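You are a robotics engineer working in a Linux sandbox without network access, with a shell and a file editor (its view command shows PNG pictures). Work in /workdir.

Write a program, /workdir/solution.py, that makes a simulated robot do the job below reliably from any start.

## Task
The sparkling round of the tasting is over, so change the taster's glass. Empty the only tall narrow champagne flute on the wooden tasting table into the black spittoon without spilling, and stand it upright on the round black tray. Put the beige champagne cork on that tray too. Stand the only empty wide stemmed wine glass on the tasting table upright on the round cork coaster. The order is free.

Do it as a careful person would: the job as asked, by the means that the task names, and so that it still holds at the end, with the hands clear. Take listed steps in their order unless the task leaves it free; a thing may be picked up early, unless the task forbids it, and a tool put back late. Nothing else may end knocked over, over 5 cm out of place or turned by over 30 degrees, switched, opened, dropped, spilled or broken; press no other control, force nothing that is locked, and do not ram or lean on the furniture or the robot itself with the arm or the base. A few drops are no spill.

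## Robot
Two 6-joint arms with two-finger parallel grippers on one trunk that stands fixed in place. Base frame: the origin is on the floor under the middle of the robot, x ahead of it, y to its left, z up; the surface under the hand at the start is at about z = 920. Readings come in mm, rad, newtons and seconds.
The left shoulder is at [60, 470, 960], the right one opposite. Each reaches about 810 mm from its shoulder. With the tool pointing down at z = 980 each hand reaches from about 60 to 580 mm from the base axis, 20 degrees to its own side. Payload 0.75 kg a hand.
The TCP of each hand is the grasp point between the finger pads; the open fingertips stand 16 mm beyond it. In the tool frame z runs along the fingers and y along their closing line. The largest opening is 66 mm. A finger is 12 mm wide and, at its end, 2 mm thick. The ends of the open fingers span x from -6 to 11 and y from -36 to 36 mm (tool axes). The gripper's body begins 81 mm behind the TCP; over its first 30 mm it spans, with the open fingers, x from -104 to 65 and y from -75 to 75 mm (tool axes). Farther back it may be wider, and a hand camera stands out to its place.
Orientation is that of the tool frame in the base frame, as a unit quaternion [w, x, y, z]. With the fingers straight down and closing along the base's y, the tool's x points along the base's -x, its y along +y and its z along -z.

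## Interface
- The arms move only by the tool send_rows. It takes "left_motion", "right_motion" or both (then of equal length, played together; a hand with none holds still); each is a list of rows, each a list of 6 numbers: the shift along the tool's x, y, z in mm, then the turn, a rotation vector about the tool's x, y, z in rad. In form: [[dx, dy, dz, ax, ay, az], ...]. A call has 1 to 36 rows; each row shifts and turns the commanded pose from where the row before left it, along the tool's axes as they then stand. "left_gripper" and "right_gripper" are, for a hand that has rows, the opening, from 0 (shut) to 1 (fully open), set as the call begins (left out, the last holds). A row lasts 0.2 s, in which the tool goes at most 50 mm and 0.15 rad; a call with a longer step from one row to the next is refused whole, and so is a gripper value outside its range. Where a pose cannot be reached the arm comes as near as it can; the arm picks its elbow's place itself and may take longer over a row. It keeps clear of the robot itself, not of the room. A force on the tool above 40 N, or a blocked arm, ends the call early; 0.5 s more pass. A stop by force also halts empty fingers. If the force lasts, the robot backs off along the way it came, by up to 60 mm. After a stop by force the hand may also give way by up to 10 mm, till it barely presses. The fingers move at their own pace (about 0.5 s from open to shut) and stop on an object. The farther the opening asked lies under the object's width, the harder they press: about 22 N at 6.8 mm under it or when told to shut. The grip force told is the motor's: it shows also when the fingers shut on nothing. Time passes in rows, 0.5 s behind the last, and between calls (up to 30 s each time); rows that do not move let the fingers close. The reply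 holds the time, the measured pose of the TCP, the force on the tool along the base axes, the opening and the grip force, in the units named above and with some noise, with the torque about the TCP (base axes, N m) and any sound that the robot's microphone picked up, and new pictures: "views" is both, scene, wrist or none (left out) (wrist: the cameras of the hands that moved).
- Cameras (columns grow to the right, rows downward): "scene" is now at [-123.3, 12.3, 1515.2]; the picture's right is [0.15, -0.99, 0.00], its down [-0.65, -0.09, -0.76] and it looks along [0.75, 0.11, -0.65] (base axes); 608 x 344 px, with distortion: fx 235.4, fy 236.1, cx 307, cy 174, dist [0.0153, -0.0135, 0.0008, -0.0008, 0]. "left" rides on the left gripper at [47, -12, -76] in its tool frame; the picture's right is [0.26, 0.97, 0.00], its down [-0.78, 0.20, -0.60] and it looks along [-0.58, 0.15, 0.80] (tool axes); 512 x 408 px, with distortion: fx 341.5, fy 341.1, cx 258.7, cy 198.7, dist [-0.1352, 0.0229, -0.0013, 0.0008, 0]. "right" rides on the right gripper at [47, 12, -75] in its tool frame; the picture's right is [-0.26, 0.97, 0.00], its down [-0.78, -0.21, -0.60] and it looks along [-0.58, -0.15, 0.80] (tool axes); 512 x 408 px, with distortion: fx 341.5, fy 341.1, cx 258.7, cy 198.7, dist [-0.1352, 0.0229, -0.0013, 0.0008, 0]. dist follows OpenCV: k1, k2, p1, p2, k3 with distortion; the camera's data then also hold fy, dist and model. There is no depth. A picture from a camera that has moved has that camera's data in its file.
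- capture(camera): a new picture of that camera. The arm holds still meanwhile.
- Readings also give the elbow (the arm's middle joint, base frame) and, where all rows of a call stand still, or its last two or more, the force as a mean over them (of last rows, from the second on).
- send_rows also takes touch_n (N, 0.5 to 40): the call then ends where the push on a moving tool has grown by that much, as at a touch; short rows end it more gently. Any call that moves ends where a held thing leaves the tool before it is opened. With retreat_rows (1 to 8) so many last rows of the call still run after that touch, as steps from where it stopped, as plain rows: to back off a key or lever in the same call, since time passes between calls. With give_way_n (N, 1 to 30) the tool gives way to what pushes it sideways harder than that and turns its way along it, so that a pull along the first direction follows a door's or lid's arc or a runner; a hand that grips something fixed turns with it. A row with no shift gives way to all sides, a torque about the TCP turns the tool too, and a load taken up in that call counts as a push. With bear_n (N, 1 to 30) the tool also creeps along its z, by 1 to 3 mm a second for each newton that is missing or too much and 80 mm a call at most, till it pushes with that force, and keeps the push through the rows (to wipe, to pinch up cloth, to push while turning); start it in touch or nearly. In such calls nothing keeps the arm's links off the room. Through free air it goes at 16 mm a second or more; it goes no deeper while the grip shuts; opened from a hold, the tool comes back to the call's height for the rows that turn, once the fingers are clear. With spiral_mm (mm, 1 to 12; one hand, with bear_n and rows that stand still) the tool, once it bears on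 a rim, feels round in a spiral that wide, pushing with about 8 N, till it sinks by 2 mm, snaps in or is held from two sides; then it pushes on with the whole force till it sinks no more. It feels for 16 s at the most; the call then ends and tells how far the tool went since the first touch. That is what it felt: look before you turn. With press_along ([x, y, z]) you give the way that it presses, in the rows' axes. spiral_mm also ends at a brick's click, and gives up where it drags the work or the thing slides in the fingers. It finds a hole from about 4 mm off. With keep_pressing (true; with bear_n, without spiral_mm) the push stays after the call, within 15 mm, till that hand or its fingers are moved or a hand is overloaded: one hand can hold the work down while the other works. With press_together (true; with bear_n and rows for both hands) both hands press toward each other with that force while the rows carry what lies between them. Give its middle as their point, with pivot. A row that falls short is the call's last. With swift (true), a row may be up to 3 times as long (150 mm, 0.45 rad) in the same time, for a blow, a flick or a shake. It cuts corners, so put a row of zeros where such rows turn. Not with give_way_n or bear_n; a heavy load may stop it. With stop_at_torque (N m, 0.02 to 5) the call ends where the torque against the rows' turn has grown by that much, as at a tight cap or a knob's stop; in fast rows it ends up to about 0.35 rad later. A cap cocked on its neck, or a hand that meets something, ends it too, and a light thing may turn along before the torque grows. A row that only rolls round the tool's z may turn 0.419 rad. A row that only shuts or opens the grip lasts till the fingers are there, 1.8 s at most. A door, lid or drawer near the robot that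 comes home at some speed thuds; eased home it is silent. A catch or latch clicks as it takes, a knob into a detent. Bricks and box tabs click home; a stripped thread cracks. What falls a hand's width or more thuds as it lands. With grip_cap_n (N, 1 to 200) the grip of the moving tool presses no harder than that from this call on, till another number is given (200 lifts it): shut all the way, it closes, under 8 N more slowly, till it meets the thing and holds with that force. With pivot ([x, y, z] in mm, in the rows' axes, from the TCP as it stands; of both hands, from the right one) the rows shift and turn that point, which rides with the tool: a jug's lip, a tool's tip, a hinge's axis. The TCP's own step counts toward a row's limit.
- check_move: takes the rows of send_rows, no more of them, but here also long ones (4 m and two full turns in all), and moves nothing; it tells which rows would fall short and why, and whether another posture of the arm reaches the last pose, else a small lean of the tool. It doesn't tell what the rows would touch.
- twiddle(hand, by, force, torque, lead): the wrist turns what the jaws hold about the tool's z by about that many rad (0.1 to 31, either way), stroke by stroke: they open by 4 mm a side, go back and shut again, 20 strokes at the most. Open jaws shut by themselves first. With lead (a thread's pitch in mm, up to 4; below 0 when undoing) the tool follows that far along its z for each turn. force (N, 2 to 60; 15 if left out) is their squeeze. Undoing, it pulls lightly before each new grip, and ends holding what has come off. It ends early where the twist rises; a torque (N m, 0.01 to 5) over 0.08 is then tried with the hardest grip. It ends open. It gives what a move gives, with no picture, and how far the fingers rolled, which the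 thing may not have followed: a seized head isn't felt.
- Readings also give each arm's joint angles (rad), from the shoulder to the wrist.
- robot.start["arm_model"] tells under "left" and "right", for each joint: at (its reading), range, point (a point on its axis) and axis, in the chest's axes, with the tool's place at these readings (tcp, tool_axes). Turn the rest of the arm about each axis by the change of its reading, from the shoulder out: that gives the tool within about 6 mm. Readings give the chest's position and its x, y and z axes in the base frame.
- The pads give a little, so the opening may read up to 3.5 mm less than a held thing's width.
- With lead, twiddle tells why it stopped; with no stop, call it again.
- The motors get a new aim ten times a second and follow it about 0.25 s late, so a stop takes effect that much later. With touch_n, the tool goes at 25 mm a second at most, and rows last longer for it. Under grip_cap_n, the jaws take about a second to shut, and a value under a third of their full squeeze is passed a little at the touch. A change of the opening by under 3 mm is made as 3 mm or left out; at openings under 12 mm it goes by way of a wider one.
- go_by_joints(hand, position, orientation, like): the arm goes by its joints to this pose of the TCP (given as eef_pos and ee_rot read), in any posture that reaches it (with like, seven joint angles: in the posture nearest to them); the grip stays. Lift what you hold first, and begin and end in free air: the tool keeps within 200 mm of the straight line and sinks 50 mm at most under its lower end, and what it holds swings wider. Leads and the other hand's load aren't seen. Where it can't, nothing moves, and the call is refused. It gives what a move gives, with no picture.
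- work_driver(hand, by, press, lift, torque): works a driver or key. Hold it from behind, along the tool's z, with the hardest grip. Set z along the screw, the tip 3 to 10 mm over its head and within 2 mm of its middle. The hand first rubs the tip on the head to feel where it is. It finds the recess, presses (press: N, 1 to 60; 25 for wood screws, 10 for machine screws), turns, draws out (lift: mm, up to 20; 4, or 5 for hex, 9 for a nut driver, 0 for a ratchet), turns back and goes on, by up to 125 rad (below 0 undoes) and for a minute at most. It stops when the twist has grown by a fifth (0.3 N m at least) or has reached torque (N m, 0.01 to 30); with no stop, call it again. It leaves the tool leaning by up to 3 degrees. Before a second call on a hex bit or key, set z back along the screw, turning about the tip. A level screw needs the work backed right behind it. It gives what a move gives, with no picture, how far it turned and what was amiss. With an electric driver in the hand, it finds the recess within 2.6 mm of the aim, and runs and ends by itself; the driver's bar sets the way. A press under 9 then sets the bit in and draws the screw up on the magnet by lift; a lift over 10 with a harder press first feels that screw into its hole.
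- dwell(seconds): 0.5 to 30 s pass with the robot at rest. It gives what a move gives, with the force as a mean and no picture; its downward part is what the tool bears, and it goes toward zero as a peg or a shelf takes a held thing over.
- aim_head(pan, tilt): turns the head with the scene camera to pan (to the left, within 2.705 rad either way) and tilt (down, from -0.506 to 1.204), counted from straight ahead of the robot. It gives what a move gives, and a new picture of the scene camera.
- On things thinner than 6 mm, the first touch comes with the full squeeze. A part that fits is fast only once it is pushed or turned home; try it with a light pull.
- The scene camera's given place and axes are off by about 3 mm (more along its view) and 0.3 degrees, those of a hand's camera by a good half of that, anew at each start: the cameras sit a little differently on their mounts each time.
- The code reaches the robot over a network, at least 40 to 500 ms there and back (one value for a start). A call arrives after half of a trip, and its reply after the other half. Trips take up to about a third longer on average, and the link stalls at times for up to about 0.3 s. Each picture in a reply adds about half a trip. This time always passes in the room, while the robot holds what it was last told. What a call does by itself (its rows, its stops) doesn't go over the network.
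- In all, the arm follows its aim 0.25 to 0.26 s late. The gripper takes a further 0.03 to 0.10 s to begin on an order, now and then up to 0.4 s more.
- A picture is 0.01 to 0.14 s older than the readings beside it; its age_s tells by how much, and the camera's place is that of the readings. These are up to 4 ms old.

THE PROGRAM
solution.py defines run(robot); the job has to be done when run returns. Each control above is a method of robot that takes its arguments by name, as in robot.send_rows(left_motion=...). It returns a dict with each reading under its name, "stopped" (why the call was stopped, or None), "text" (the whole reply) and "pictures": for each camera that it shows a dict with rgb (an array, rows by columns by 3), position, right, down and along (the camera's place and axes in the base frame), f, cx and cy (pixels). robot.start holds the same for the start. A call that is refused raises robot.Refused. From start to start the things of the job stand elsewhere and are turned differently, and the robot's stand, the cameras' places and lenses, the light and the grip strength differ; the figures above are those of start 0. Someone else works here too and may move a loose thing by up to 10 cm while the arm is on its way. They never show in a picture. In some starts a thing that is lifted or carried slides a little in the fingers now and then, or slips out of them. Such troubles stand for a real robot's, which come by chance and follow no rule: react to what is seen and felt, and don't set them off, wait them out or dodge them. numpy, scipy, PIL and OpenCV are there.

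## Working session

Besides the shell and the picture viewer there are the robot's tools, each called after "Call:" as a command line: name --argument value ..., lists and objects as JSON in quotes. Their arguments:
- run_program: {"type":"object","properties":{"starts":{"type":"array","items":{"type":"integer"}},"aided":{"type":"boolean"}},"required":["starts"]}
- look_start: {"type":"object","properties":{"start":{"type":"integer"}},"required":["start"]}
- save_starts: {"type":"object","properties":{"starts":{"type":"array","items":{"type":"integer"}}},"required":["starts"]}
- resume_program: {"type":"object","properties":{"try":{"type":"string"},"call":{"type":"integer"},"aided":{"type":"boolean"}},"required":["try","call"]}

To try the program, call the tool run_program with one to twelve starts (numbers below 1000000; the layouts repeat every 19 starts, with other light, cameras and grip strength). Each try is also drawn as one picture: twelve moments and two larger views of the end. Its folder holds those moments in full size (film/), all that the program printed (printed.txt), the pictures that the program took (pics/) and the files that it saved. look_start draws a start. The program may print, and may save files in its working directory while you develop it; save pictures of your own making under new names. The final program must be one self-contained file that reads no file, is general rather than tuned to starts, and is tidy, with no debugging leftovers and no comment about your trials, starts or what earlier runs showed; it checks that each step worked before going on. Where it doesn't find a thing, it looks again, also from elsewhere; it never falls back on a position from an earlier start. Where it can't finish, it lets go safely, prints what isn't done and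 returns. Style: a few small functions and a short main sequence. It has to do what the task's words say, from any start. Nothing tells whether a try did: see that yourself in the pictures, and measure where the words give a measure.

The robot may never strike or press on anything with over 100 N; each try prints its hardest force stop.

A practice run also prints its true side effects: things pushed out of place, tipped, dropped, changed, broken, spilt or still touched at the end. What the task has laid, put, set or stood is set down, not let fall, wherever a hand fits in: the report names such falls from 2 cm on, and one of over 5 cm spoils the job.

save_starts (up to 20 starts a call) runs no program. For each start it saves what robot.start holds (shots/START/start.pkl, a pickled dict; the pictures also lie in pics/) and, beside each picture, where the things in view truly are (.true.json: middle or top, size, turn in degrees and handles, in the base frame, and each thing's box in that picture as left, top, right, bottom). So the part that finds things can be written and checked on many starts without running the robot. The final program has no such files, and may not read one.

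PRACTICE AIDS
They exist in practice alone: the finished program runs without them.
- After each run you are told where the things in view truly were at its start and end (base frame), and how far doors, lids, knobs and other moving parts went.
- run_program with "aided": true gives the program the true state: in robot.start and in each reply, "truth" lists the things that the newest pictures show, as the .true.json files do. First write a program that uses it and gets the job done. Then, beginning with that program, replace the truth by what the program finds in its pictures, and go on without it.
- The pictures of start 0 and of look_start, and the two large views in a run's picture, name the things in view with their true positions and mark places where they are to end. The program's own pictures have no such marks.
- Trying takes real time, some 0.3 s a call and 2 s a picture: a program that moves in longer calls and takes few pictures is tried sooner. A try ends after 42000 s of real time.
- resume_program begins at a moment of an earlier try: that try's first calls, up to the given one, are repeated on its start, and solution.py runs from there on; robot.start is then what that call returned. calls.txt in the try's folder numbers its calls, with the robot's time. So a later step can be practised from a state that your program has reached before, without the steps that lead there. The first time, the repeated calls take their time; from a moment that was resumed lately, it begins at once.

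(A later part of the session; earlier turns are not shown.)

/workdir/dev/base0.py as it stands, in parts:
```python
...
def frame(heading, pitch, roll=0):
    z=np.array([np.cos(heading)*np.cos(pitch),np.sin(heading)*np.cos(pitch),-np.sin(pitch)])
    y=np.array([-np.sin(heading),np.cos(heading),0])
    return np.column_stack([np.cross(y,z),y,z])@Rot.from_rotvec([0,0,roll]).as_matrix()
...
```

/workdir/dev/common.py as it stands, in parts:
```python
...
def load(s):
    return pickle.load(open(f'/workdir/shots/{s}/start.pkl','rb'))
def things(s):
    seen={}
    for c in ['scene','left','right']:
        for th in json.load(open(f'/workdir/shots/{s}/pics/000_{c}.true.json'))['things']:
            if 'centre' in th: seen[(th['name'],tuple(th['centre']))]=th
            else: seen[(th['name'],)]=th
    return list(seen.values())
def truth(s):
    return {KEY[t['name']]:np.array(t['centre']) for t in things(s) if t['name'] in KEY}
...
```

View /workdir/v/a.png

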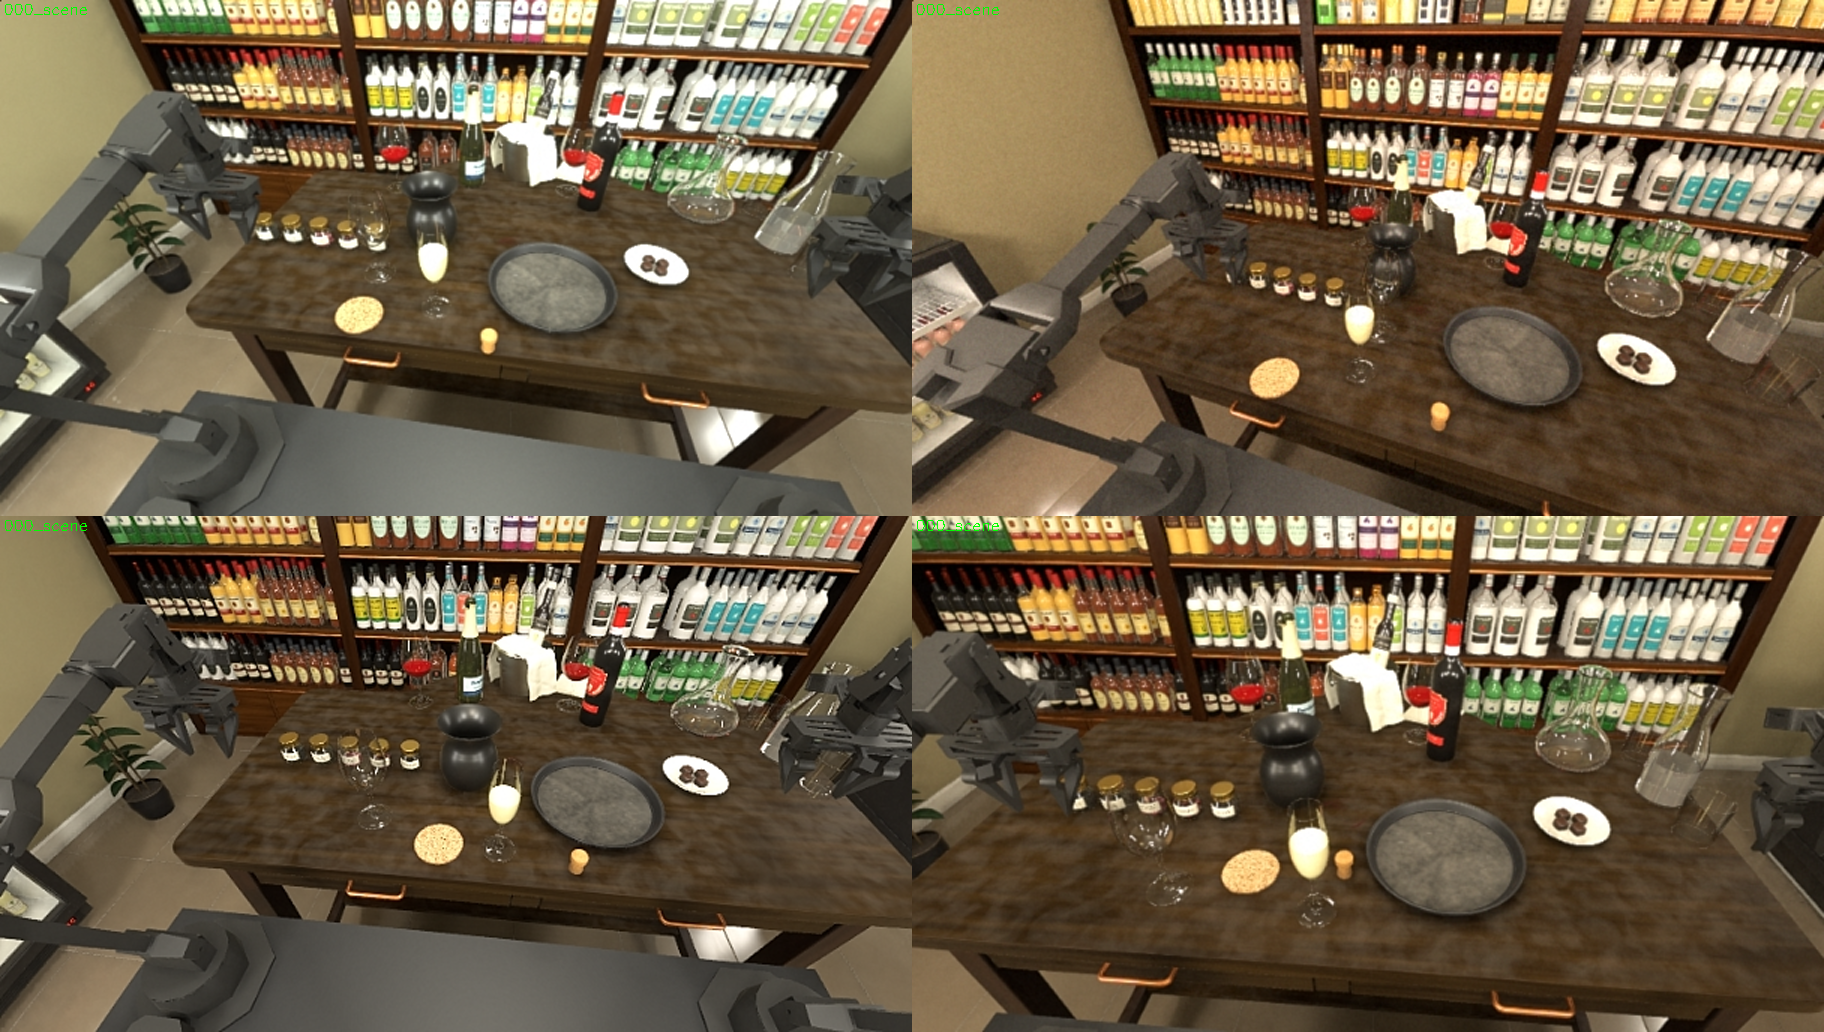

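```bash
cd /workdir; python - <<'E'
import sys; sys.path.insert(0,'dev')
from common import *
s=load(0)
for h in ('left','right'):
    print(h, s['arm_model'][h]['range'], s['arm_model'][h]['point'])
print({tuple(np.round(load(k)['chest position'])) for k in range(19)})
print([tuple(load(k)['head pan, tilt']) for k in range(19)])
print([tuple(np.round(load(k)['pictures']['scene']['position'])) for k in range(6)])
print(s['text'][:600])
E
cat runs/005_start9/calls.txt | head -30; ls runs/005_start9 runs/005_start9/film
```

```text
left [[-3.05433, 3.05433], [-1.81514, 1.22173], [0.0, 0.0], [0.03491, 3.10669], [-3.05433, 3.05433], [-1.8326, 2.19911], [-3.05433, 3.05433]] [[60.0, 470.0, -48.1], [60.0, 470.0, 0.0], [60.0, 470.0, 0.0], [17.4, 470.1, 302.9], [207.1, 469.6, 366.1], [302.0, 469.4, 397.7], [301.2, 469.6, 292.9]]
right [[-3.05433, 3.05433], [-1.81514, 1.22173], [0.0, 0.0], [0.03491, 3.10669], [-3.05433, 3.05433], [-1.8326, 2.19911], [-3.05433, 3.05433]] [[60.0, -470.0, -48.0], [60.0, -470.0, 0.0], [60.0, -470.0, 0.0], [17.5, -470.0, 302.9], [207.3, -469.9, 366.0], [302.1, -469.8, 397.6], [301.3, -469.9, 292.9]]
{(np.float64(-0.0), np.float64(0.0), np.float64(960.0))}
[(0.147, 0.71), (0.122, 0.628), (0.332, 0.679), (-0.066, 0.628), (0.323, 0.559), (0.065, 0.756), (-0.244, 0.681), (-0.037, 0.665), (0.255, 0.815), (-0.435, 0.637), (0.073, 0.625), (0.209, 0.716), (-0.045, 0.709), (0.103, 0.726), (0.056, 0.63), (0.01, 0.654), (0.223, 0.621), (0.14, 0.747), (-0.253, 0.717)]
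[(np.float64(-123.0), np.float64(12.0), np.float64(1515.0)), (np.float64(-120.0), np.float64(11.0), np.float64(1522.0)), (np.float64(-126.0), np.float64(28.0), np.float64(1518.0)), (np.float64(-120.0), np.float64(-6.0), np.float64(1522.0)), (np.float64(-122.0), np.float64(28.0), np.float64(1528.0)), (np.float64(-124.0), np.float64(5.0), np.float64(1511.0))]
clock: 0.0
left_eef_pos: [300.4, 469.5, 1157.9]
left_ee_rot: [-0.003, -0.001, 1.0, 0.001]
left_wrist_force: [-0.2, 0.5, 0.2]
left_moment: [0.01, 0.04, -0.01]
left_width: 65.9
left_grip_force: 0.0
left_joint angles: [0.002, -0.335, 0.0, 1.585, -0.002, 1.901, 0.002]
left_elbow: [17.1, 470.1, 1262.9]
right_eef_pos: [300.6, -470.0, 1158.0]
right_ee_rot: [-0.003, -0.002, 1.0, 0.0]
right_wrist_force: [-0.4, 0.5, 0.0]
right_moment: [-0.01, -0.06, 0.0]
right_width: 65.9
right_grip_force: 0.1
right_joint angles: [0.002, -0.335, 0.0, 1.585, -0.002, 1.901, -0.003]
right_elbow: [16.8, -470.0, 1263.0]
ches
1 2.0 s send_rows
2 4.2 s send_rows
3 8.5 s send_rows
4 12.4 s send_rows
5 13.8 s send_rows
6 17.0 s send_rows
7 18.0 s send_rows
8 21.1 s send_rows
9 24.0 s send_rows
10 25.0 s send_rows
11 27.9 s send_rows
12 29.0 s send_rows
13 30.7 s send_rows
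14 32.1 s send_rows
15 36.6 s send_rows
16 40.9 s send_rows
17 43.2 s send_rows
18 45.4 s send_rows
19 47.6 s send_rows
20 48.6 s send_rows
21 50.0 s send_rows
22 51.1 s send_rows
23 52.0 s send_rows
24 54.4 s send_rows
25 56.9 s send_rows
26 61.3 s go_by_joints
27 63.1 s go_by_joints
28 66.9 s go_by_joints
29 68.0 s go_by_joints
30 70.1 s send_rows
runs/005_start9:
calls.txt
film
film.png
log.pkl
pics
printed.txt
solution.py

runs/005_start9/film:
00_0s.png
01_8s.png
02_17s.png
03_24s.png
04_29s.png
05_43s.png
06_49s.png
07_61s.png
08_67s.png
09_72s.png
10_85s.png
11_87s.png
```

```bash
mkdir -p /workdir/src; cd /workdir/src; cat > a_head.py <<'E'
"""Changes the taster's glass: empties the flute into the spittoon, puts flute and cork on the
tray, and stands the empty wine glass on the coaster. Units are mm and rad, in the base frame."""
from collections import namedtuple
from itertools import product

import cv2
import numpy as np
from scipy.spatial.transform import Rotation

X, Y, Z = 0, 1, 2
TABLE = 920.0
rad = np.radians

# Outlines of the things, all of them round: (height above the foot, radius).
SHAPE = {name: np.array(points, float) for name, points in {
    "glass": [(0, 37), (2, 37), (5, 14), (12, 5), (25, 3.8), (70, 4), (84, 5.5), (92, 12.5), (98, 21),
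              (110, 32), (125, 39), (145, 42.5), (175, 39.5), (212, 32)],
    "flute": [(0, 34), (2, 34), (5, 13), (12, 5), (25, 3.8), (60, 3.8), (74, 5), (80, 8), (88, 13),
              (100, 20), (120, 26.5), (150, 29), (185, 27), (217, 23.5)],
    "cork": [(0, 12.5), (22, 12), (27, 15.5), (42, 16), (48, 12)],
    "spittoon": [(0, 54), (20, 63), (55, 69), (90, 62), (122, 47), (145, 53), (167, 68)],
    "tray": [(0, 135), (24, 145)],
    "coaster": [(0, 50), (6, 50)],
}.items()}
FLOOR = {"tray": 4.0, "coaster": 6.0}

# How each thing is taken (grip height, tool pitches, sign of the wrist's bend) and where it goes.
Job = namedtuple("Job", "height pitches branch target")
JOBS = {"flute": Job(64, (18,), -1, "tray"),
        "glass": Job(70, (12,), -1, "coaster"),
        "cork": Job(36, (50, 65, 80), 1, "tray")}


class Trouble(Exception):
    """A step did not work."""


# ---------------------------------------------------------------- poses (stacks of 4 x 4 matrices)

def turn(axis, angle):
    pose = np.zeros(np.shape(angle) + (4, 4)) + np.eye(4)
    i, j = (axis + 1) % 3, (axis + 2) % 3
    pose[..., i, i] = pose[..., j, j] = np.cos(angle)
    pose[..., j, i], pose[..., i, j] = np.sin(angle), -np.sin(angle)
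    return pose


def shift(x=0.0, y=0.0, z=0.0):
    vector = np.stack(np.broadcast_arrays(x, y, z), -1)
    pose = np.zeros(vector.shape[:-1] + (4, 4)) + np.eye(4)
    pose[..., :3, 3] = vector
    return pose


def tool(point, heading, pitch):
    """The tool's pose at a point, pointing along heading and down by pitch, its jaws level."""
    return shift(*point) @ turn(Z, heading) @ turn(Y, pitch + np.pi / 2)


def place_points(poses, points):
    return points @ np.swapaxes(poses[..., :3, :3], -1, -2) + poses[..., None, :3, 3]


def step_between(a, b):
    """Shift and rotation vector that lead from pose a to pose b, in the axes of a."""
    step = np.linalg.inv(a) @ b
    return step[..., :3, 3], Rotation.from_matrix(step[..., :3, :3]).as_rotvec()


def line(*stops):
    """Closely spaced poses on straight lines through the given ones."""
    poses = [stops[0][None]]
    for a, b in zip(stops, stops[1:]):
        move, spin = step_between(a, b)
        share = np.linspace(0, 1, 2 + int(max(np.linalg.norm(move) / 20, np.linalg.norm(spin) / 0.1)))[1:]
        steps = shift(*np.outer(move, share))
        steps[:, :3, :3] = Rotation.from_rotvec(np.outer(share, spin)).as_matrix()
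        poses.append(a @ steps)
    return np.concatenate(poses)


E
cat > b_arm.py <<'E'
# ---------------------------------------------------------------- the arms

UPPER_ARM, FOREARM, HAND = 305.9, 300.0, 200.0
JOINTS = [0, 1, 3, 4, 5, 6]
JOINT_ZERO = np.array([0, 0.196 - np.pi / 2, -0.196, 0, 0, 0])
FRICTION = np.array([5, 13, 8, 6, 6, 6]) * 1e-3
PARKED = {1: np.array([0, -1.85, 1.35, 0, 1.3, 0]), -1: np.array([0, -1.85, 1.9, 0, -0.6, 0])}


class Arm:
    """One arm. Its poses and joint angles are true ones: the readings plus calibrated offsets."""

    def __init__(self, robot, name):
        self.robot, self.name = robot, name
        self.side = 1 if name == "left" else -1
        self.shoulder = np.array([60.0, 470.0 * self.side, 960.0])
        self.sign = np.array([-self.side, 1, 1, -self.side, 1, -self.side])
        self.limits = np.array(robot.start["arm_model"][name]["range"])[JOINTS].T + JOINT_ZERO
        self.offset, self.sag, self.trend = np.zeros((3, 6))
        self.read(robot.start)
        self.aim = self.fk(self.reading)

    def read(self, reply):
        self.reading = np.array(reply[self.name + "_joint angles"])[JOINTS] * self.sign + JOINT_ZERO
        self.width = reply[self.name + "_width"]

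    @property
    def joints(self):
        return self.reading + self.offset

    @property
    def pose(self):
        return self.fk(self.joints)

    @property
    def branch(self):
        return 1 if self.reading[4] > 0 else -1

    def links(self, q):
        """Frames of the upper arm, the forearm and the tool."""
        q = np.moveaxis(q, -1, 0)
        upper = shift(*self.shoulder) @ turn(Z, q[0]) @ turn(Y, q[1])
        fore = upper @ shift(UPPER_ARM) @ turn(Y, q[2])
        wrist = fore @ shift(FOREARM) @ turn(X, q[3]) @ turn(Y, q[4]) @ turn(X, q[5])
        return upper, fore, wrist @ shift(HAND) @ turn(Y, np.pi / 2)

    def fk(self, q):
        return self.links(q)[2]

    def wrist(self, poses):
        return poses[..., :3, 3] - HAND * poses[..., :3, 2] - self.shoulder

    def ik(self, poses, branch):
        """Joint angles for the poses; the elbow comes out straight where they are too far away."""
        x, y, z = np.moveaxis(self.wrist(poses), -1, 0)
        cosine = (x * x + y * y + z * z - UPPER_ARM ** 2 - FOREARM ** 2) / (2 * UPPER_ARM * FOREARM)
        waist, elbow = np.arctan2(y, x), np.arccos(cosine.clip(-1, 1))
        shoulder = -np.arctan2(z, np.hypot(x, y)) - np.arctan2(FOREARM * np.sin(elbow),
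                                                               UPPER_ARM + FOREARM * np.cos(elbow))
        rest = turn(Y, -shoulder - elbow) @ turn(Z, -waist) @ poses @ turn(Y, -np.pi / 2)
        return np.stack([waist, shoulder, elbow,
                         np.arctan2(branch * rest[..., 1, 0], -branch * rest[..., 2, 0]),
                         branch * np.arccos(rest[..., 0, 0].clip(-1, 1)),
                         np.arctan2(branch * rest[..., 0, 1], branch * rest[..., 0, 2])], -1)

    def within_reach(self, poses):
        """The poses, drawn level toward the shoulder where they are too far from it."""
        wrist = self.wrist(poses)
        allowed = np.sqrt((590.0 ** 2 - wrist[..., 2] ** 2).clip(1))
        pull = np.minimum(allowed / np.hypot(wrist[..., 0], wrist[..., 1]) - 1, 0)
        return shift(pull * wrist[..., 0], pull * wrist[..., 1]) @ poses

    def send(self, rows, **options):
        reply = self.robot.send_rows(**{self.name + "_motion": rows}, **options)
        self.read(reply)
        if reply["stopped"]:
            self.aim, self.sag, self.trend = self.fk(self.reading), np.zeros(6), np.zeros(6)
            raise Trouble(f"the {self.name} arm was stopped: {reply['stopped']}")
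        return reply

    def follow(self, path, pace=1.0):
        """Goes along a path of joint angles, gently at both ends, leading each joint by its friction."""
        path = np.vstack([self.joints, path])
        travel = np.linalg.norm(np.diff(self.fk(path)[:, :3, 3], axis=0), axis=1)
        ticks = np.cumsum(np.r_[0, np.maximum(travel / 30, np.abs(np.diff(path, axis=0)).max(1) / 0.09)])
        count = np.arange(1, int(ticks[-1] / pace) + 4)
        progress = np.cumsum(np.minimum(np.minimum(count, count[::-1]), 3))
        timed = np.column_stack([np.interp(ticks[-1] * progress / progress[-1], ticks, q) for q in path.T])
        rows = []
        for before, q in zip(np.vstack([path[0], timed]), timed):
            self.trend = np.clip(self.trend + (q - before) / 0.002, -1, 1)
            aim = self.fk(q - self.offset + self.sag + FRICTION * self.trend)
            move, spin = step_between(self.aim, aim)
            parts = 1 + int(max(np.linalg.norm(move) / 49, np.linalg.norm(spin) / 0.147))
            rows += [[*Rotation.from_rotvec(-spin * i / parts).apply(move / parts), *spin / parts]
                     for i in range(parts)]
            self.aim = aim
        for first in range(0, len(rows), 36):
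            self.send(np.array(rows[first:first + 36]).tolist())
        self.sag = np.clip(self.sag + path[-1] - self.joints, -0.08, 0.08)

    def glide(self, goal, pace=1.0, tolerance=np.inf):
        """Goes straight to a pose and corrects until the tool is within tolerance of it."""
        for _ in range(4):
            self.follow(self.ik(line(self.pose, goal)[1:], self.branch), pace)
            move, spin = step_between(self.pose, goal)
            if max(np.linalg.norm(move), np.linalg.norm(spin) * 120) < tolerance:
                return

    def grip(self, opening):
        self.send([[0.0] * 6] * 4, **{self.name + "_gripper": opening})

    def flip_wrist(self):
        """From one parked posture to the other, in which the wrist is bent the opposite way."""
        goal = PARKED[-self.branch] - self.offset
        like = np.insert((goal - JOINT_ZERO) * self.sign, 2, 0.0)
        aim = self.fk(goal)
        self.read(self.robot.go_by_joints(
            hand=self.name, position=aim[:3, 3].tolist(), like=like.tolist(),
            orientation=np.roll(Rotation.from_matrix(aim[:3, :3]).as_quat(), 1).tolist()))
        self.aim, self.sag, self.trend = aim, np.zeros(6), np.zeros(6)


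E
cat > c_plan.py <<'E'
# ---------------------------------------------------------------- planning

STAND_OFF, OVERHEAD, LIFT = 90.0, TABLE + 310, 45.0
POUR_TILTS = rad(np.arange(0, 121, 5))
HAND_BOXES = [((-6, 11), (33, 38), (-15, 16)), ((-15, 22), (33, 50), (-50, -40)),
              ((-25, 45), (0, 75), (-111, -81)), ((45, 65), (0, 30), (-95, -72)),
              ((-104, -50), (0, 24), (-130, -81)), ((-36, 36), (0, 42), (-235, -140))]


def box_points(box):
    points = np.array(list(product(*(np.linspace(a, b, 2 + (b - a) // 36) for a, b in box))))
    return np.unique(np.vstack([points, points * [1, -1, 1]]), axis=0)


def ring_points(rings, count):
    angles = np.linspace(0, 2 * np.pi, count, endpoint=False)
    return np.array([(r * np.cos(a), r * np.sin(a), z) for z, r in rings for a in angles])


HAND_POINTS = np.vstack([box_points(box) for box in HAND_BOXES])
FOREARM_POINTS = ring_points([(along, 36) for along in range(90, 331, 40)], 4)[:, ::-1]


def obstacles(world, without=()):
    """Upright hollow cylinders (x, y, inner radius, outer radius, top) round all that is in the way."""
    known = [(*world[name][:2], shape[0, 1] - 3 if name == "tray" else -1, shape[:, 1].max(),
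              world[name][2] + shape[-1, 0]) for name, shape in SHAPE.items() if name not in without]
    return np.array(known + world["clutter"])


def risk(margin):
    return np.where(margin > 2, np.exp(-margin.clip(0) / 10), np.inf)


def joint_cost(arm, paths):
    """For paths of joint angles: how near they come to limits, a straight elbow or a straight wrist."""
    margins = [150 * (np.minimum(paths - arm.limits[0], arm.limits[1] - paths).min(-1) - 0.1),
               120 * (np.abs(paths[..., 4]) - 0.12), 100 * (paths[..., 2] - 0.15), 100 * (2.55 - paths[..., 2]),
               200 * (0.8 - np.abs(np.diff(paths, axis=-2)).max(-1))]
    return sum(risk(margin.min(-1)) for margin in margins)


def crowding(arm, path, blocks, load=np.zeros((0, 3))):
    """How near the forearm, the hand and its load come to the obstacles along one path."""
    _, fore, hand = arm.links(path)
    points = np.hstack([place_points(fore, FOREARM_POINTS), place_points(hand, np.vstack([HAND_POINTS, load]))])
    x, y, z = points.reshape(-1, 3).T
    total = 0.0
    for cx, cy, inner, outer, top in blocks:
        near = (z < top + 60) & (np.abs(x - cx) < outer + 60) & (np.abs(y - cy) < outer + 60)
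        if near.any():
            radius = np.hypot(x[near] - cx, y[near] - cy)
            aside = np.maximum(radius - outer, inner - radius).clip(0)
            total += risk(np.hypot(aside, (z[near] - top).clip(0)).min())
    return total


def ranked(arm, options, branch, hazard, bias=0.0):
    """The possible ones among equally long sequences of poses, as (cost, poses), cheapest first."""
    paths = arm.ik(options, branch)
    costs = joint_cost(arm, paths) + bias
    best = np.inf
    for i in np.argsort(costs):
        costs[i] = costs[i] + hazard(paths[i]) if costs[i] < best + 0.6 else np.inf
        best = min(best, costs[i])
    return [(costs[i], options[i]) for i in np.argsort(costs) if costs[i] < np.inf]


def headings(arm, point):
    reach = point[:2] - arm.shoulder[:2]
    return np.arctan2(reach[1], reach[0]) + rad(np.arange(-70, 71, 7))


def approach(arm, grasps):
    """For each grasp: down from overhead to a stand-off (the seventh pose), then along the fingers."""
    inward = grasps[:, None] @ shift(z=np.linspace(-STAND_OFF, 0, 4))
    rise = (OVERHEAD - inward[:, :1, 2, 3]) * np.linspace(1, 0, 7)[:-1]
    return np.hstack([arm.within_reach(shift(z=rise) @ inward[:, :1]), inward])


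def approach_hazard(arm, world, name):
    others, everything = obstacles(world, [name, "coaster"]), obstacles(world, ["coaster"])
    return lambda path: crowding(arm, path[:7], everything) + crowding(arm, path[7:], others)


def upright_grip(name, pitch):
    """The pose of a thing in the frame of the tool that has just taken it."""
    return np.linalg.inv(tool((-2, 0, JOBS[name].height), 0, rad(pitch)))


def holding(point, heading, grip):
    """The tool's pose for which the thing in it stands upright at the point."""
    return shift(*point) @ turn(Z, heading) @ np.linalg.inv(grip)


def load_points(name, grip):
    shape = SHAPE[name]
    heights = np.linspace(0, shape[-1, 0], 9)
    return place_points(grip, ring_points(zip(heights, np.interp(heights, *shape.T)), 10))


def pick_options(arm, world, name, grip):
    options = approach(arm, holding(world[name], headings(arm, world[name]), grip))
    return ranked(arm, options, JOBS[name].branch, approach_hazard(arm, world, name))


def pour_options(arm, world, grip):
    """Sequences that tilt the flute sideways about its lip, the lip over the spittoon's mouth."""
    (length, lip), spittoon = SHAPE["flute"][-1], world["spittoon"]
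    tilts = np.degrees(POUR_TILTS)
    short = np.interp(tilts, [0, 20, 40, 90, 120], [92, 55, 18, 12, 4])
    above = np.interp(tilts, [0, 20, 40, 50, 60, 75, 90, 120], [110, 120, 98, 74, 56, 38, 24, 22])
    options = [shift(*spittoon) @ turn(Z, heading) @ shift(0, -way * short, SHAPE["spittoon"][-1, 0] + above)
               @ turn(X, -way * POUR_TILTS) @ shift(0, -way * lip, -length) @ np.linalg.inv(grip)
               for way in (1, -1) for heading in headings(arm, spittoon)]
    others, load = obstacles(world, ["flute", "spittoon"]), load_points("flute", grip)
    return ranked(arm, np.array(options), -1, lambda path: crowding(arm, path[::2], others, load))


def place_options(arm, world, name, grip, target):
    """Approach sequences, to be run backward after setting the thing down on a free spot of the target."""
    spots = np.zeros((1, 3))
    if target == "tray":
        spots = np.vstack([spots, ring_points([(0, 45)], 6), ring_points([(0, 78)], 12)])
    spots = spots + world[target] + [0, 0, FLOOR[target]]
    others, load = obstacles(world, [name, "coaster"]), load_points(name, grip)
    found = []
    for spot in spots:
        leaving = approach_hazard(arm, {**world, name: spot}, name)
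        found += ranked(arm, approach(arm, holding(spot, headings(arm, spot), grip)), JOBS[name].branch,
                        lambda path: leaving(path) + crowding(arm, path[-1:], others, load))[:6]
    return sorted(found, key=lambda option: option[0])


def carry_route(arm, world, name, grip, goal):
    """(cost, legs of joint angles) for taking the thing upright to a tool pose: up, across and down."""
    start, others, load = arm.pose, obstacles(world, [name]), load_points(name, grip)
    feet = [(pose @ grip)[2, 3] for pose in (start, goal)]
    sideways = np.cross(goal[:3, 3] - start[:3, 3], [0, 0, 1]) / max(np.linalg.norm((goal - start)[:2, 3]), 1)
    routes = []
    for height, bow in product((LIFT, 110, 200, 255), (0, 70, -70, 140, -140)):
        up, over = (shift(z=max(TABLE + height - foot, 0)) @ pose for foot, pose in zip(feet, (start, goal)))
        across = line(up, over)
        across = shift(*np.outer(bow * sideways, np.sin(np.linspace(0, np.pi, len(across))))) @ across
        legs = [line(start, up), across, line(over, goal)]
        legs = [arm.ik(np.vstack([arm.within_reach(leg)]), arm.branch) for leg in legs]
        path = np.vstack(legs + [arm.ik(goal, arm.branch)])
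        cost = joint_cost(arm, path) + height / 2000 + abs(bow) / 2000
        routes.append((cost + crowding(arm, path, others, load) if cost < np.inf else cost, legs))
    return min(routes, key=lambda route: route[0])


def plan_job(arms, world, name):
    """(cost, arm, grip, where the thing ends) of the best way to do one job."""
    best = (np.inf, None, None, None)
    for arm, pitch in product(arms, JOBS[name].pitches):
        grip = upright_grip(name, pitch)
        picks = pick_options(arm, world, name, grip)
        pours = picks and (pour_options(arm, world, grip) if name == "flute" else [(0, None)])
        places = pours and place_options(arm, world, name, grip, JOBS[name].target)
        if places and picks[0][0] + pours[0][0] + places[0][0] < best[0]:
            best = (picks[0][0] + pours[0][0] + places[0][0], arm, grip, (places[0][1][-1] @ grip)[:3, 3])
    return best


def plan_order(arms, world, names):
    """(cost, order) in which the things stand least in each other's way."""
    best = (np.inf if names else 0.0, list(names))
    for name in names:
        cost, _, _, spot = plan_job(arms, world, name)
        if cost < best[0]:
            rest, order = plan_order(arms, {**world, name: spot}, [other for other in names if other != name])
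            if cost + rest < best[0] - 0.05:
                best = (cost + rest, [name] + order)
    return best


E
cd /workdir; cat > dev/plantest.py <<'E'
import sys,time; sys.path.insert(0,'/workdir/dev')
import common as C
exec(''.join(open(f'/workdir/src/{f}.py').read() for f in ('a_head','b_arm','c_plan')))
class Fake: pass
def world_of(s):
    t=C.truth(s); t['spittoon']=t.pop('spit')
    w={k:np.r_[v[:2],TABLE] for k,v in t.items()}; w['clutter']=[(*j['centre'][:2],-1,27,987) for j in C.things(s) if j['name']=='aroma jar']; return w
if __name__=='__main__':
  for s in map(int,sys.argv[1:]) if sys.argv[1:] else range(19):
    r=Fake(); r.start=C.load(s); arms=[Arm(r,'left'),Arm(r,'right')]
    w=world_of(s); t0=time.time()
    c,order=plan_order(arms,w,list(JOBS)); out=f'{s} {c:.2f} {time.time()-t0:.0f}s'
    for n in order:
        c,arm,grip,spot=plan_job(arms,w,n)
        if arm is None: out+=f' | {n} NONE'; continue
        pk=pick_options(arm,w,n,grip)[0]; pl=place_options(arm,w,n,grip,JOBS[n].target)[0]
        arm.reading=arm.ik(shift(z=45)@pk[1][-1],JOBS[n].branch); out+=f' | {n} {arm.name[0]} pick {pk[0]:.2f}'
        if n=='flute':
            po=pour_options(arm,w,grip)[0]; out+=f' c{carry_route(arm,w,n,grip,po[1][0])[0]:.2f} pour {po[0]:.2f}'; arm.reading=arm.ik(po[1][0],-1)
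        out+=f' c{carry_route(arm,w,n,grip,shift(z=45)@pl[1][-1])[0]:.2f} place {pl[0]:.2f}'
        w[n]=spot
    print(out,flush=True)
  for b in (1,-1): print(arms[0].fk(PARKED[b]).round(2))
E
python dev/plantest.py
```

```text
0 1.13 4s | flute l pick 0.03 c0.73 pour 0.03 c0.74 place 0.30 | glass l pick 0.04 c0.19 place 0.63 | cork r pick 0.02 c0.06 place 0.09
1 0.65 2s | cork r pick 0.07 c0.16 place 0.05 | flute l pick 0.02 c0.64 pour 0.03 c0.70 place 0.27 | glass l pick 0.04 c0.08 place 0.17
2 inf 2s | flute l pick 0.58 c0.92 pour 0.02 c0.67 place 0.13 | glass NONE | cork l pick 0.01 c0.07 place 0.11
3 0.60 4s | flute r pick 0.02 cinf pour 0.08 c0.68 place 0.12 | glass l pick 0.06 c0.09 place 0.23 | cork r pick 0.01 c0.10 place 0.08
4 inf 2s | flute l pick 0.08 cinf pour 0.08 cinf place 0.25 | glass NONE | cork r pick 0.01 c0.07 place 0.10
5 0.48 3s | cork r pick 0.01 c0.10 place 0.01 | flute l pick 0.02 c0.64 pour 0.03 c0.74 place 0.29 | glass l pick 0.07 c0.04 place 0.04
6 0.41 3s | flute r pick 0.02 cinf pour 0.01 c0.68 place 0.14 | glass l pick 0.04 c0.08 place 0.02 | cork r pick 0.08 c0.08 place 0.10
7 0.90 3s | cork r pick 0.01 c0.06 place 0.05 | flute l pick 0.01 c0.73 pour 0.05 c0.75 place 0.32 | glass l pick 0.07 c0.18 place 0.38
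8 0.71 3s | glass l pick 0.29 c0.18 place 0.04 | cork r pick 0.00 c0.06 place 0.02 | flute l pick 0.02 cinf pour 0.03 cinf place 0.31
9 0.75 3s | flute r pick 0.03 c1.00 pour 0.01 c0.64 place 0.12 | glass l pick 0.02 c0.10 place 0.02 | cork r pick 0.35 c0.20 place 0.20
10 inf 1s | flute l pick 0.03 c0.67 pour 0.02 c0.72 place 0.23 | glass NONE | cork l pick 0.07 c0.09 place 0.13
11 1.19 5s | flute r pick 0.11 cinf pour 0.11 cinf place 0.12 | glass l pick 0.37 c0.20 place 0.40 | cork r pick 0.00 c0.06 place 0.08
12 0.94 4s | cork r pick 0.02 c0.06 place 0.04 | flute l pick 0.02 c0.71 pour 0.04 c0.75 place 0.31 | glass l pick 0.25 c0.12 place 0.27
13 0.74 4s | cork r pick 0.07 c0.07 place 0.01 | flute l pick 0.01 c0.65 pour 0.05 c0.92 place 0.44 | glass l pick 0.13 c0.12 place 0.04
14 inf 1s | flute l pick 0.08 c1.10 pour 0.07 c0.68 place 0.29 | glass NONE | cork r pick 0.05 c0.14 place 0.14
15 0.95 4s | flute l pick 0.06 c1.16 pour 0.10 cinf place 0.27 | glass l pick 0.04 c0.23 place 0.38 | cork r pick 0.01 c0.08 place 0.08
16 inf 2s | flute l pick 0.15 c0.71 pour 0.01 c0.65 place 0.13 | glass NONE | cork l pick 0.01 c0.07 place 0.11
17 inf 2s | flute l pick 1.28 c1.49 pour 0.00 c0.65 place 0.16 | glass NONE | cork l pick 0.01 c0.07 place 0.13
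18 0.44 4s | flute r pick 0.11 c0.78 pour 0.06 c0.66 place 0.12 | glass l pick 0.03 c0.04 place 0.03 | cork r pick 0.01 c0.07 place 0.09
[[  -0.72    0.      0.7   378.31]
 [   0.      1.      0.    470.  ]
 [  -0.7     0.     -0.72 1254.41]
 [   0.      0.      0.      1.  ]]
[[   0.52    0.      0.85  445.83]
 [   0.      1.      0.    470.  ]
 [  -0.85    0.      0.52 1343.6 ]
 [   0.      0.      0.      1.  ]]
```

```bash
cd /workdir/src; python - <<'E'
import re
s=open('c_plan.py').read()
i=s.index('def ranked(')
s=s[:i]+'''def ranked(way, options, hazard):
    """The possible ones among equally long sequences of poses, as (cost, poses), cheapest first."""
    paths = way.arm.ik(options, way.branch)
    costs = joint_cost(way.arm, paths)
    best = np.inf
    for i in np.argsort(costs):
        costs[i] = costs[i] + hazard(paths[i]) if costs[i] < best + 0.3 else np.inf
        best = min(best, costs[i])
    return [(costs[i], options[i]) for i in np.argsort(costs) if costs[i] < np.inf]


def headings(way, point):
    reach = point[:2] - way.arm.shoulder[:2]
    return np.arctan2(reach[1], reach[0]) + way.side * rad(np.arange(0, 91, 6))


def approach(arm, grasps):
    """For each grasp: down from overhead to a stand-off (the seventh pose), then along the fingers."""
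    inward = grasps[:, None] @ shift(z=np.linspace(-STAND_OFF, 0, 4))
    rise = (OVERHEAD - inward[:, :1, 2, 3]) * np.linspace(1, 0, 7)[:-1]
    return np.hstack([arm.within_reach(shift(z=rise) @ inward[:, :1]), inward])


def approach_hazard(arm, world, name):
    others, everything = obstacles(world, [name, "coaster"]), obstacles(world, ["coaster"])
    return lambda path: crowding(arm, path[:7], everything) + crowding(arm, path[7:], others)


def holding(point, heading, grip):
    """The tool's pose for which the thing in it stands upright at the point."""
    return shift(*point) @ turn(Z, heading) @ np.linalg.inv(grip)


def load_points(name, grip):
    shape = SHAPE[name]
    heights = np.linspace(0, shape[-1, 0], 9)
    return place_points(grip, ring_points(zip(heights, np.interp(heights, *shape.T)), 10))


def pick_options(way, world):
    point = world[way.name]
    options = approach(way.arm, holding(point, headings(way, point), way.grip))
    return ranked(way, options, approach_hazard(way.arm, world, way.name))


def pour_options(way, world):
    """Sequences that tilt the flute sideways about its lip, the lip over the spittoon's mouth."""
    (length, lip), spittoon = SHAPE["flute"][-1], world["spittoon"]
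    tilts = np.degrees(POUR_TILTS)
    short = np.interp(tilts, [0, 20, 40, 90, 120], [115, 60, 18, 12, 4])
    above = np.interp(tilts, [0, 20, 40, 50, 60, 75, 90, 120], [125, 125, 98, 74, 56, 38, 24, 22])
    options = [shift(*spittoon) @ turn(Z, heading) @ shift(0, -lean * short, SHAPE["spittoon"][-1, 0] + above)
               @ turn(X, -lean * POUR_TILTS) @ shift(0, -lean * lip, -length) @ np.linalg.inv(way.grip)
               for lean in (1, -1) for heading in headings(way, spittoon)]
    others, load = obstacles(world, ["flute", "spittoon"]), load_points("flute", way.grip)
    return ranked(way, np.array(options), lambda path: crowding(way.arm, path[::2], others, load))


def place_options(way, world, target):
    """Approach sequences, to be run backward after setting the thing down on a free spot of the target."""
    spots = np.zeros((1, 3))
    if target == "tray":
        spots = np.vstack([spots, ring_points([(0, 40)], 6), ring_points([(0, 75)], 12)])
    others, load = obstacles(world, [way.name, "coaster"]), load_points(way.name, way.grip)
    found = []
    for spot in spots + world[target] + [0, 0, FLOOR[target]]:
        leaving = approach_hazard(way.arm, {**world, way.name: spot}, way.name)
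        found += ranked(way, approach(way.arm, holding(spot, headings(way, spot), way.grip)),
                        lambda path: leaving(path) + crowding(way.arm, path[-1:], others, load))[:3]
    return sorted(found, key=lambda option: option[0])


def carry_route(way, world, goal):
    """(cost, legs of joint angles) for taking the thing upright to a tool pose: up, across and down."""
    arm, start = way.arm, way.arm.pose
    others, load = obstacles(world, [way.name]), load_points(way.name, way.grip)
    sideways = np.cross(goal[:3, 3] - start[:3, 3], [0, 0, 1]) / max(np.linalg.norm((goal - start)[:2, 3]), 1)
    routes = []
    for height, bow in product((LIFT, 70, 110, 200, 255), (0, 70, -70, 140, -140)):
        up, over = (shift(z=max(TABLE + height - (pose @ way.grip)[2, 3], 0)) @ pose for pose in (start, goal))
        across = line(up, over)
        across = shift(*np.outer(bow * sideways, np.sin(np.linspace(0, np.pi, len(across))))) @ across
        legs = [arm.ik(arm.within_reach(leg), way.branch) for leg in (line(start, up), across, line(over, goal))]
        legs[-1][-1] = arm.ik(goal, way.branch)
        cost = joint_cost(arm, np.vstack(legs)) + height / 1500 + abs(bow) / 2000
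        routes.append((cost + crowding(arm, np.vstack(legs), others, load) if cost < np.inf else cost, legs))
    return min(routes, key=lambda route: route[0])


def plan_job(arms, world, name):
    """(cost, way, where the thing ends) of the best way to do one job."""
    job, best = JOBS[name], (np.inf, None, None)
    for arm, branch, side, pitch in product(arms, job.branches, (1, -1), job.pitches):
        way = Way(name, arm, branch, side, np.linalg.inv(tool((-2, 0, job.height), 0, rad(pitch))))
        cost = 0.0
        for stage in [pick_options] + [pour_options] * (name == "flute"):
            if cost < best[0]:
                cost += min([option[0] for option in stage(way, world)] + [np.inf])
        places = place_options(way, world, job.target) if cost < best[0] else []
        if places and cost + places[0][0] < best[0]:
            best = (cost + places[0][0], way, (places[0][1][-1] @ way.grip)[:3, 3])
    return best


def plan_order(arms, world, names):
    """(cost, order) in which the things stand least in each other's way."""
    best = (np.inf if names else 0.0, list(names))
    for name in names:
        cost, _, spot = plan_job(arms, world, name)
        if cost < best[0]:
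            rest, order = plan_order(arms, {**world, name: spot}, [other for other in names if other != name])
            if cost + rest < best[0] - 0.05:
                best = (cost + rest, [name] + order)
    return best


'''
s=s.replace('100 * (2.55 - paths[..., 2])','100 * (2.7 - paths[..., 2])')
s=s.replace('''def box_points''','''# A way to handle a thing: the arm, the sign of the wrist's bend, the side to which the hand is
# turned out of the arm's plane (which keeps the wrist bent), and the thing's pose in the tool frame.
Way = namedtuple("Way", "name arm branch side grip")


def box_points''').replace('(-235, -140))]\n\n\n#','(-235, -140))]\n\n#')
open('c_plan.py','w').write(s)
s=open('a_head.py').read()
s=s.replace('"height pitches branch target"','"height pitches branches target"').replace('(18,), -1,','(18,), (-1, 1),').replace('(12,), -1,','(12,), (-1, 1),').replace('80), 1,','80), (1,),')
open('a_head.py','w').write(s)
E
cd /workdir; python - <<'E'
s=open('dev/plantest.py').read()
i=s.index("    for n in order:")
s=s[:i]+'''    for n in order:
        c,way,spot=plan_job(arms,w,n)
        if way is None: out+=f' | {n} NONE'; continue
        arm=way.arm
        pk=pick_options(way,w)[0]; pl=place_options(way,w,JOBS[n].target)[0]
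        arm.reading=arm.ik(shift(z=45)@pk[1][-1],way.branch); out+=f' | {n} {arm.name[0]} b{way.branch} s{way.side} pick {pk[0]:.2f}'
        if n=='flute':
            po=pour_options(way,w)[0]; out+=f' c{carry_route(way,w,po[1][0])[0]:.2f} pour {po[0]:.2f}'; arm.reading=arm.ik(po[1][0],way.branch)
        out+=f' c{carry_route(way,w,shift(z=45)@pl[1][-1])[0]:.2f} place {pl[0]:.2f}'
        w[n]=spot
    print(out,flush=True)
'''
open('dev/plantest.py','w').write(s)
E
python dev/plantest.py
```

```text
0 0.56 5s | flute l b-1 s1 pick 0.02 c0.17 pour 0.05 c0.19 place 0.30 | glass l b1 s1 pick 0.03 c0.09 place 0.05 | cork r b1 s-1 pick 0.02 c0.06 place 0.09
1 0.50 3s | cork r b1 s-1 pick 0.07 c0.12 place 0.05 | flute l b-1 s1 pick 0.01 c0.13 pour 0.03 c0.15 place 0.27 | glass l b1 s1 pick 0.03 c0.05 place 0.03
2 0.52 5s | cork l b1 s1 pick 0.01 c0.08 place 0.05 | flute l b-1 s1 pick 0.02 c0.18 pour 0.04 c0.16 place 0.26 | glass l b1 s1 pick 0.03 c0.07 place 0.11
3 0.30 5s | flute r b1 s-1 pick 0.02 c0.19 pour 0.01 c0.12 place 0.12 | glass l b1 s1 pick 0.02 c0.05 place 0.03 | cork r b1 s-1 pick 0.01 c0.06 place 0.09
4 inf 2s | flute l b-1 s-1 pick 0.05 c0.33 pour 0.15 c0.40 place 0.39 | glass NONE | cork l b1 s1 pick 0.00 c0.06 place 0.15
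5 0.43 4s | cork r b1 s-1 pick 0.01 c0.10 place 0.01 | flute l b-1 s1 pick 0.02 c0.14 pour 0.04 c0.16 place 0.29 | glass l b1 s1 pick 0.02 c0.05 place 0.02
6 0.34 4s | flute r b1 s-1 pick 0.01 c0.16 pour 0.01 c0.14 place 0.15 | glass l b1 s1 pick 0.02 c0.04 place 0.02 | cork r b1 s-1 pick 0.06 c0.08 place 0.06
7 0.54 4s | cork r b1 s-1 pick 0.01 c0.06 place 0.05 | flute l b-1 s1 pick 0.01 c0.18 pour 0.05 c0.26 place 0.36 | glass l b1 s1 pick 0.02 c0.05 place 0.04
8 0.33 6s | flute r b1 s-1 pick 0.02 c0.18 pour 0.04 c0.14 place 0.12 | glass l b1 s1 pick 0.03 c0.05 place 0.02 | cork r b1 s-1 pick 0.00 c0.06 place 0.09
9 0.55 5s | flute r b1 s-1 pick 0.01 c0.16 pour 0.01 c0.11 place 0.13 | glass l b1 s1 pick 0.02 c0.04 place 0.02 | cork r b1 s1 pick 0.09 c0.10 place 0.26
10 0.58 3s | flute l b-1 s1 pick 0.02 c0.18 pour 0.03 c0.16 place 0.22 | cork l b1 s-1 pick 0.07 c0.08 place 0.13 | glass l b1 s1 pick 0.08 c0.07 place 0.03
11 0.38 6s | flute r b1 s-1 pick 0.08 c0.21 pour 0.01 c0.11 place 0.12 | glass l b1 s1 pick 0.04 c0.05 place 0.04 | cork r b1 s-1 pick 0.00 c0.06 place 0.09
12 0.52 5s | cork r b1 s-1 pick 0.02 c0.06 place 0.04 | flute l b-1 s1 pick 0.02 c0.17 pour 0.03 c0.24 place 0.35 | glass l b1 s1 pick 0.03 c0.05 place 0.03
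13 0.37 5s | flute r b1 s-1 pick 0.01 c0.17 pour 0.01 c0.14 place 0.15 | glass l b1 s1 pick 0.03 c0.05 place 0.02 | cork r b1 s-1 pick 0.06 c0.06 place 0.08
14 0.59 4s | cork r b1 s-1 pick 0.05 c0.10 place 0.06 | flute l b-1 s1 pick 0.01 c0.20 pour 0.07 c0.19 place 0.28 | glass l b1 s1 pick 0.03 c0.08 place 0.10
15 0.67 4s | cork r b1 s-1 pick 0.01 c0.06 place 0.05 | flute l b-1 s1 pick 0.03 c0.20 pour 0.15 c0.27 place 0.35 | glass l b1 s1 pick 0.03 c0.10 place 0.04
16 0.80 5s | flute l b-1 s1 pick 0.14 c0.19 pour 0.02 c0.13 place 0.15 | glass l b1 s-1 pick 0.03 c0.10 place 0.35 | cork l b1 s1 pick 0.00 c0.07 place 0.12
17 0.70 5s | cork r b1 s-1 pick 0.07 c0.14 place 0.05 | flute l b-1 s1 pick 0.02 c0.17 pour 0.01 c0.24 place 0.35 | glass l b1 s1 pick 0.03 c0.09 place 0.18
18 0.35 6s | flute r b1 s1 pick 0.09 c0.11 pour 0.00 c0.16 place 0.12 | glass l b1 s1 pick 0.02 c0.05 place 0.02 | cork r b1 s1 pick 0.00 c0.06 place 0.09
```

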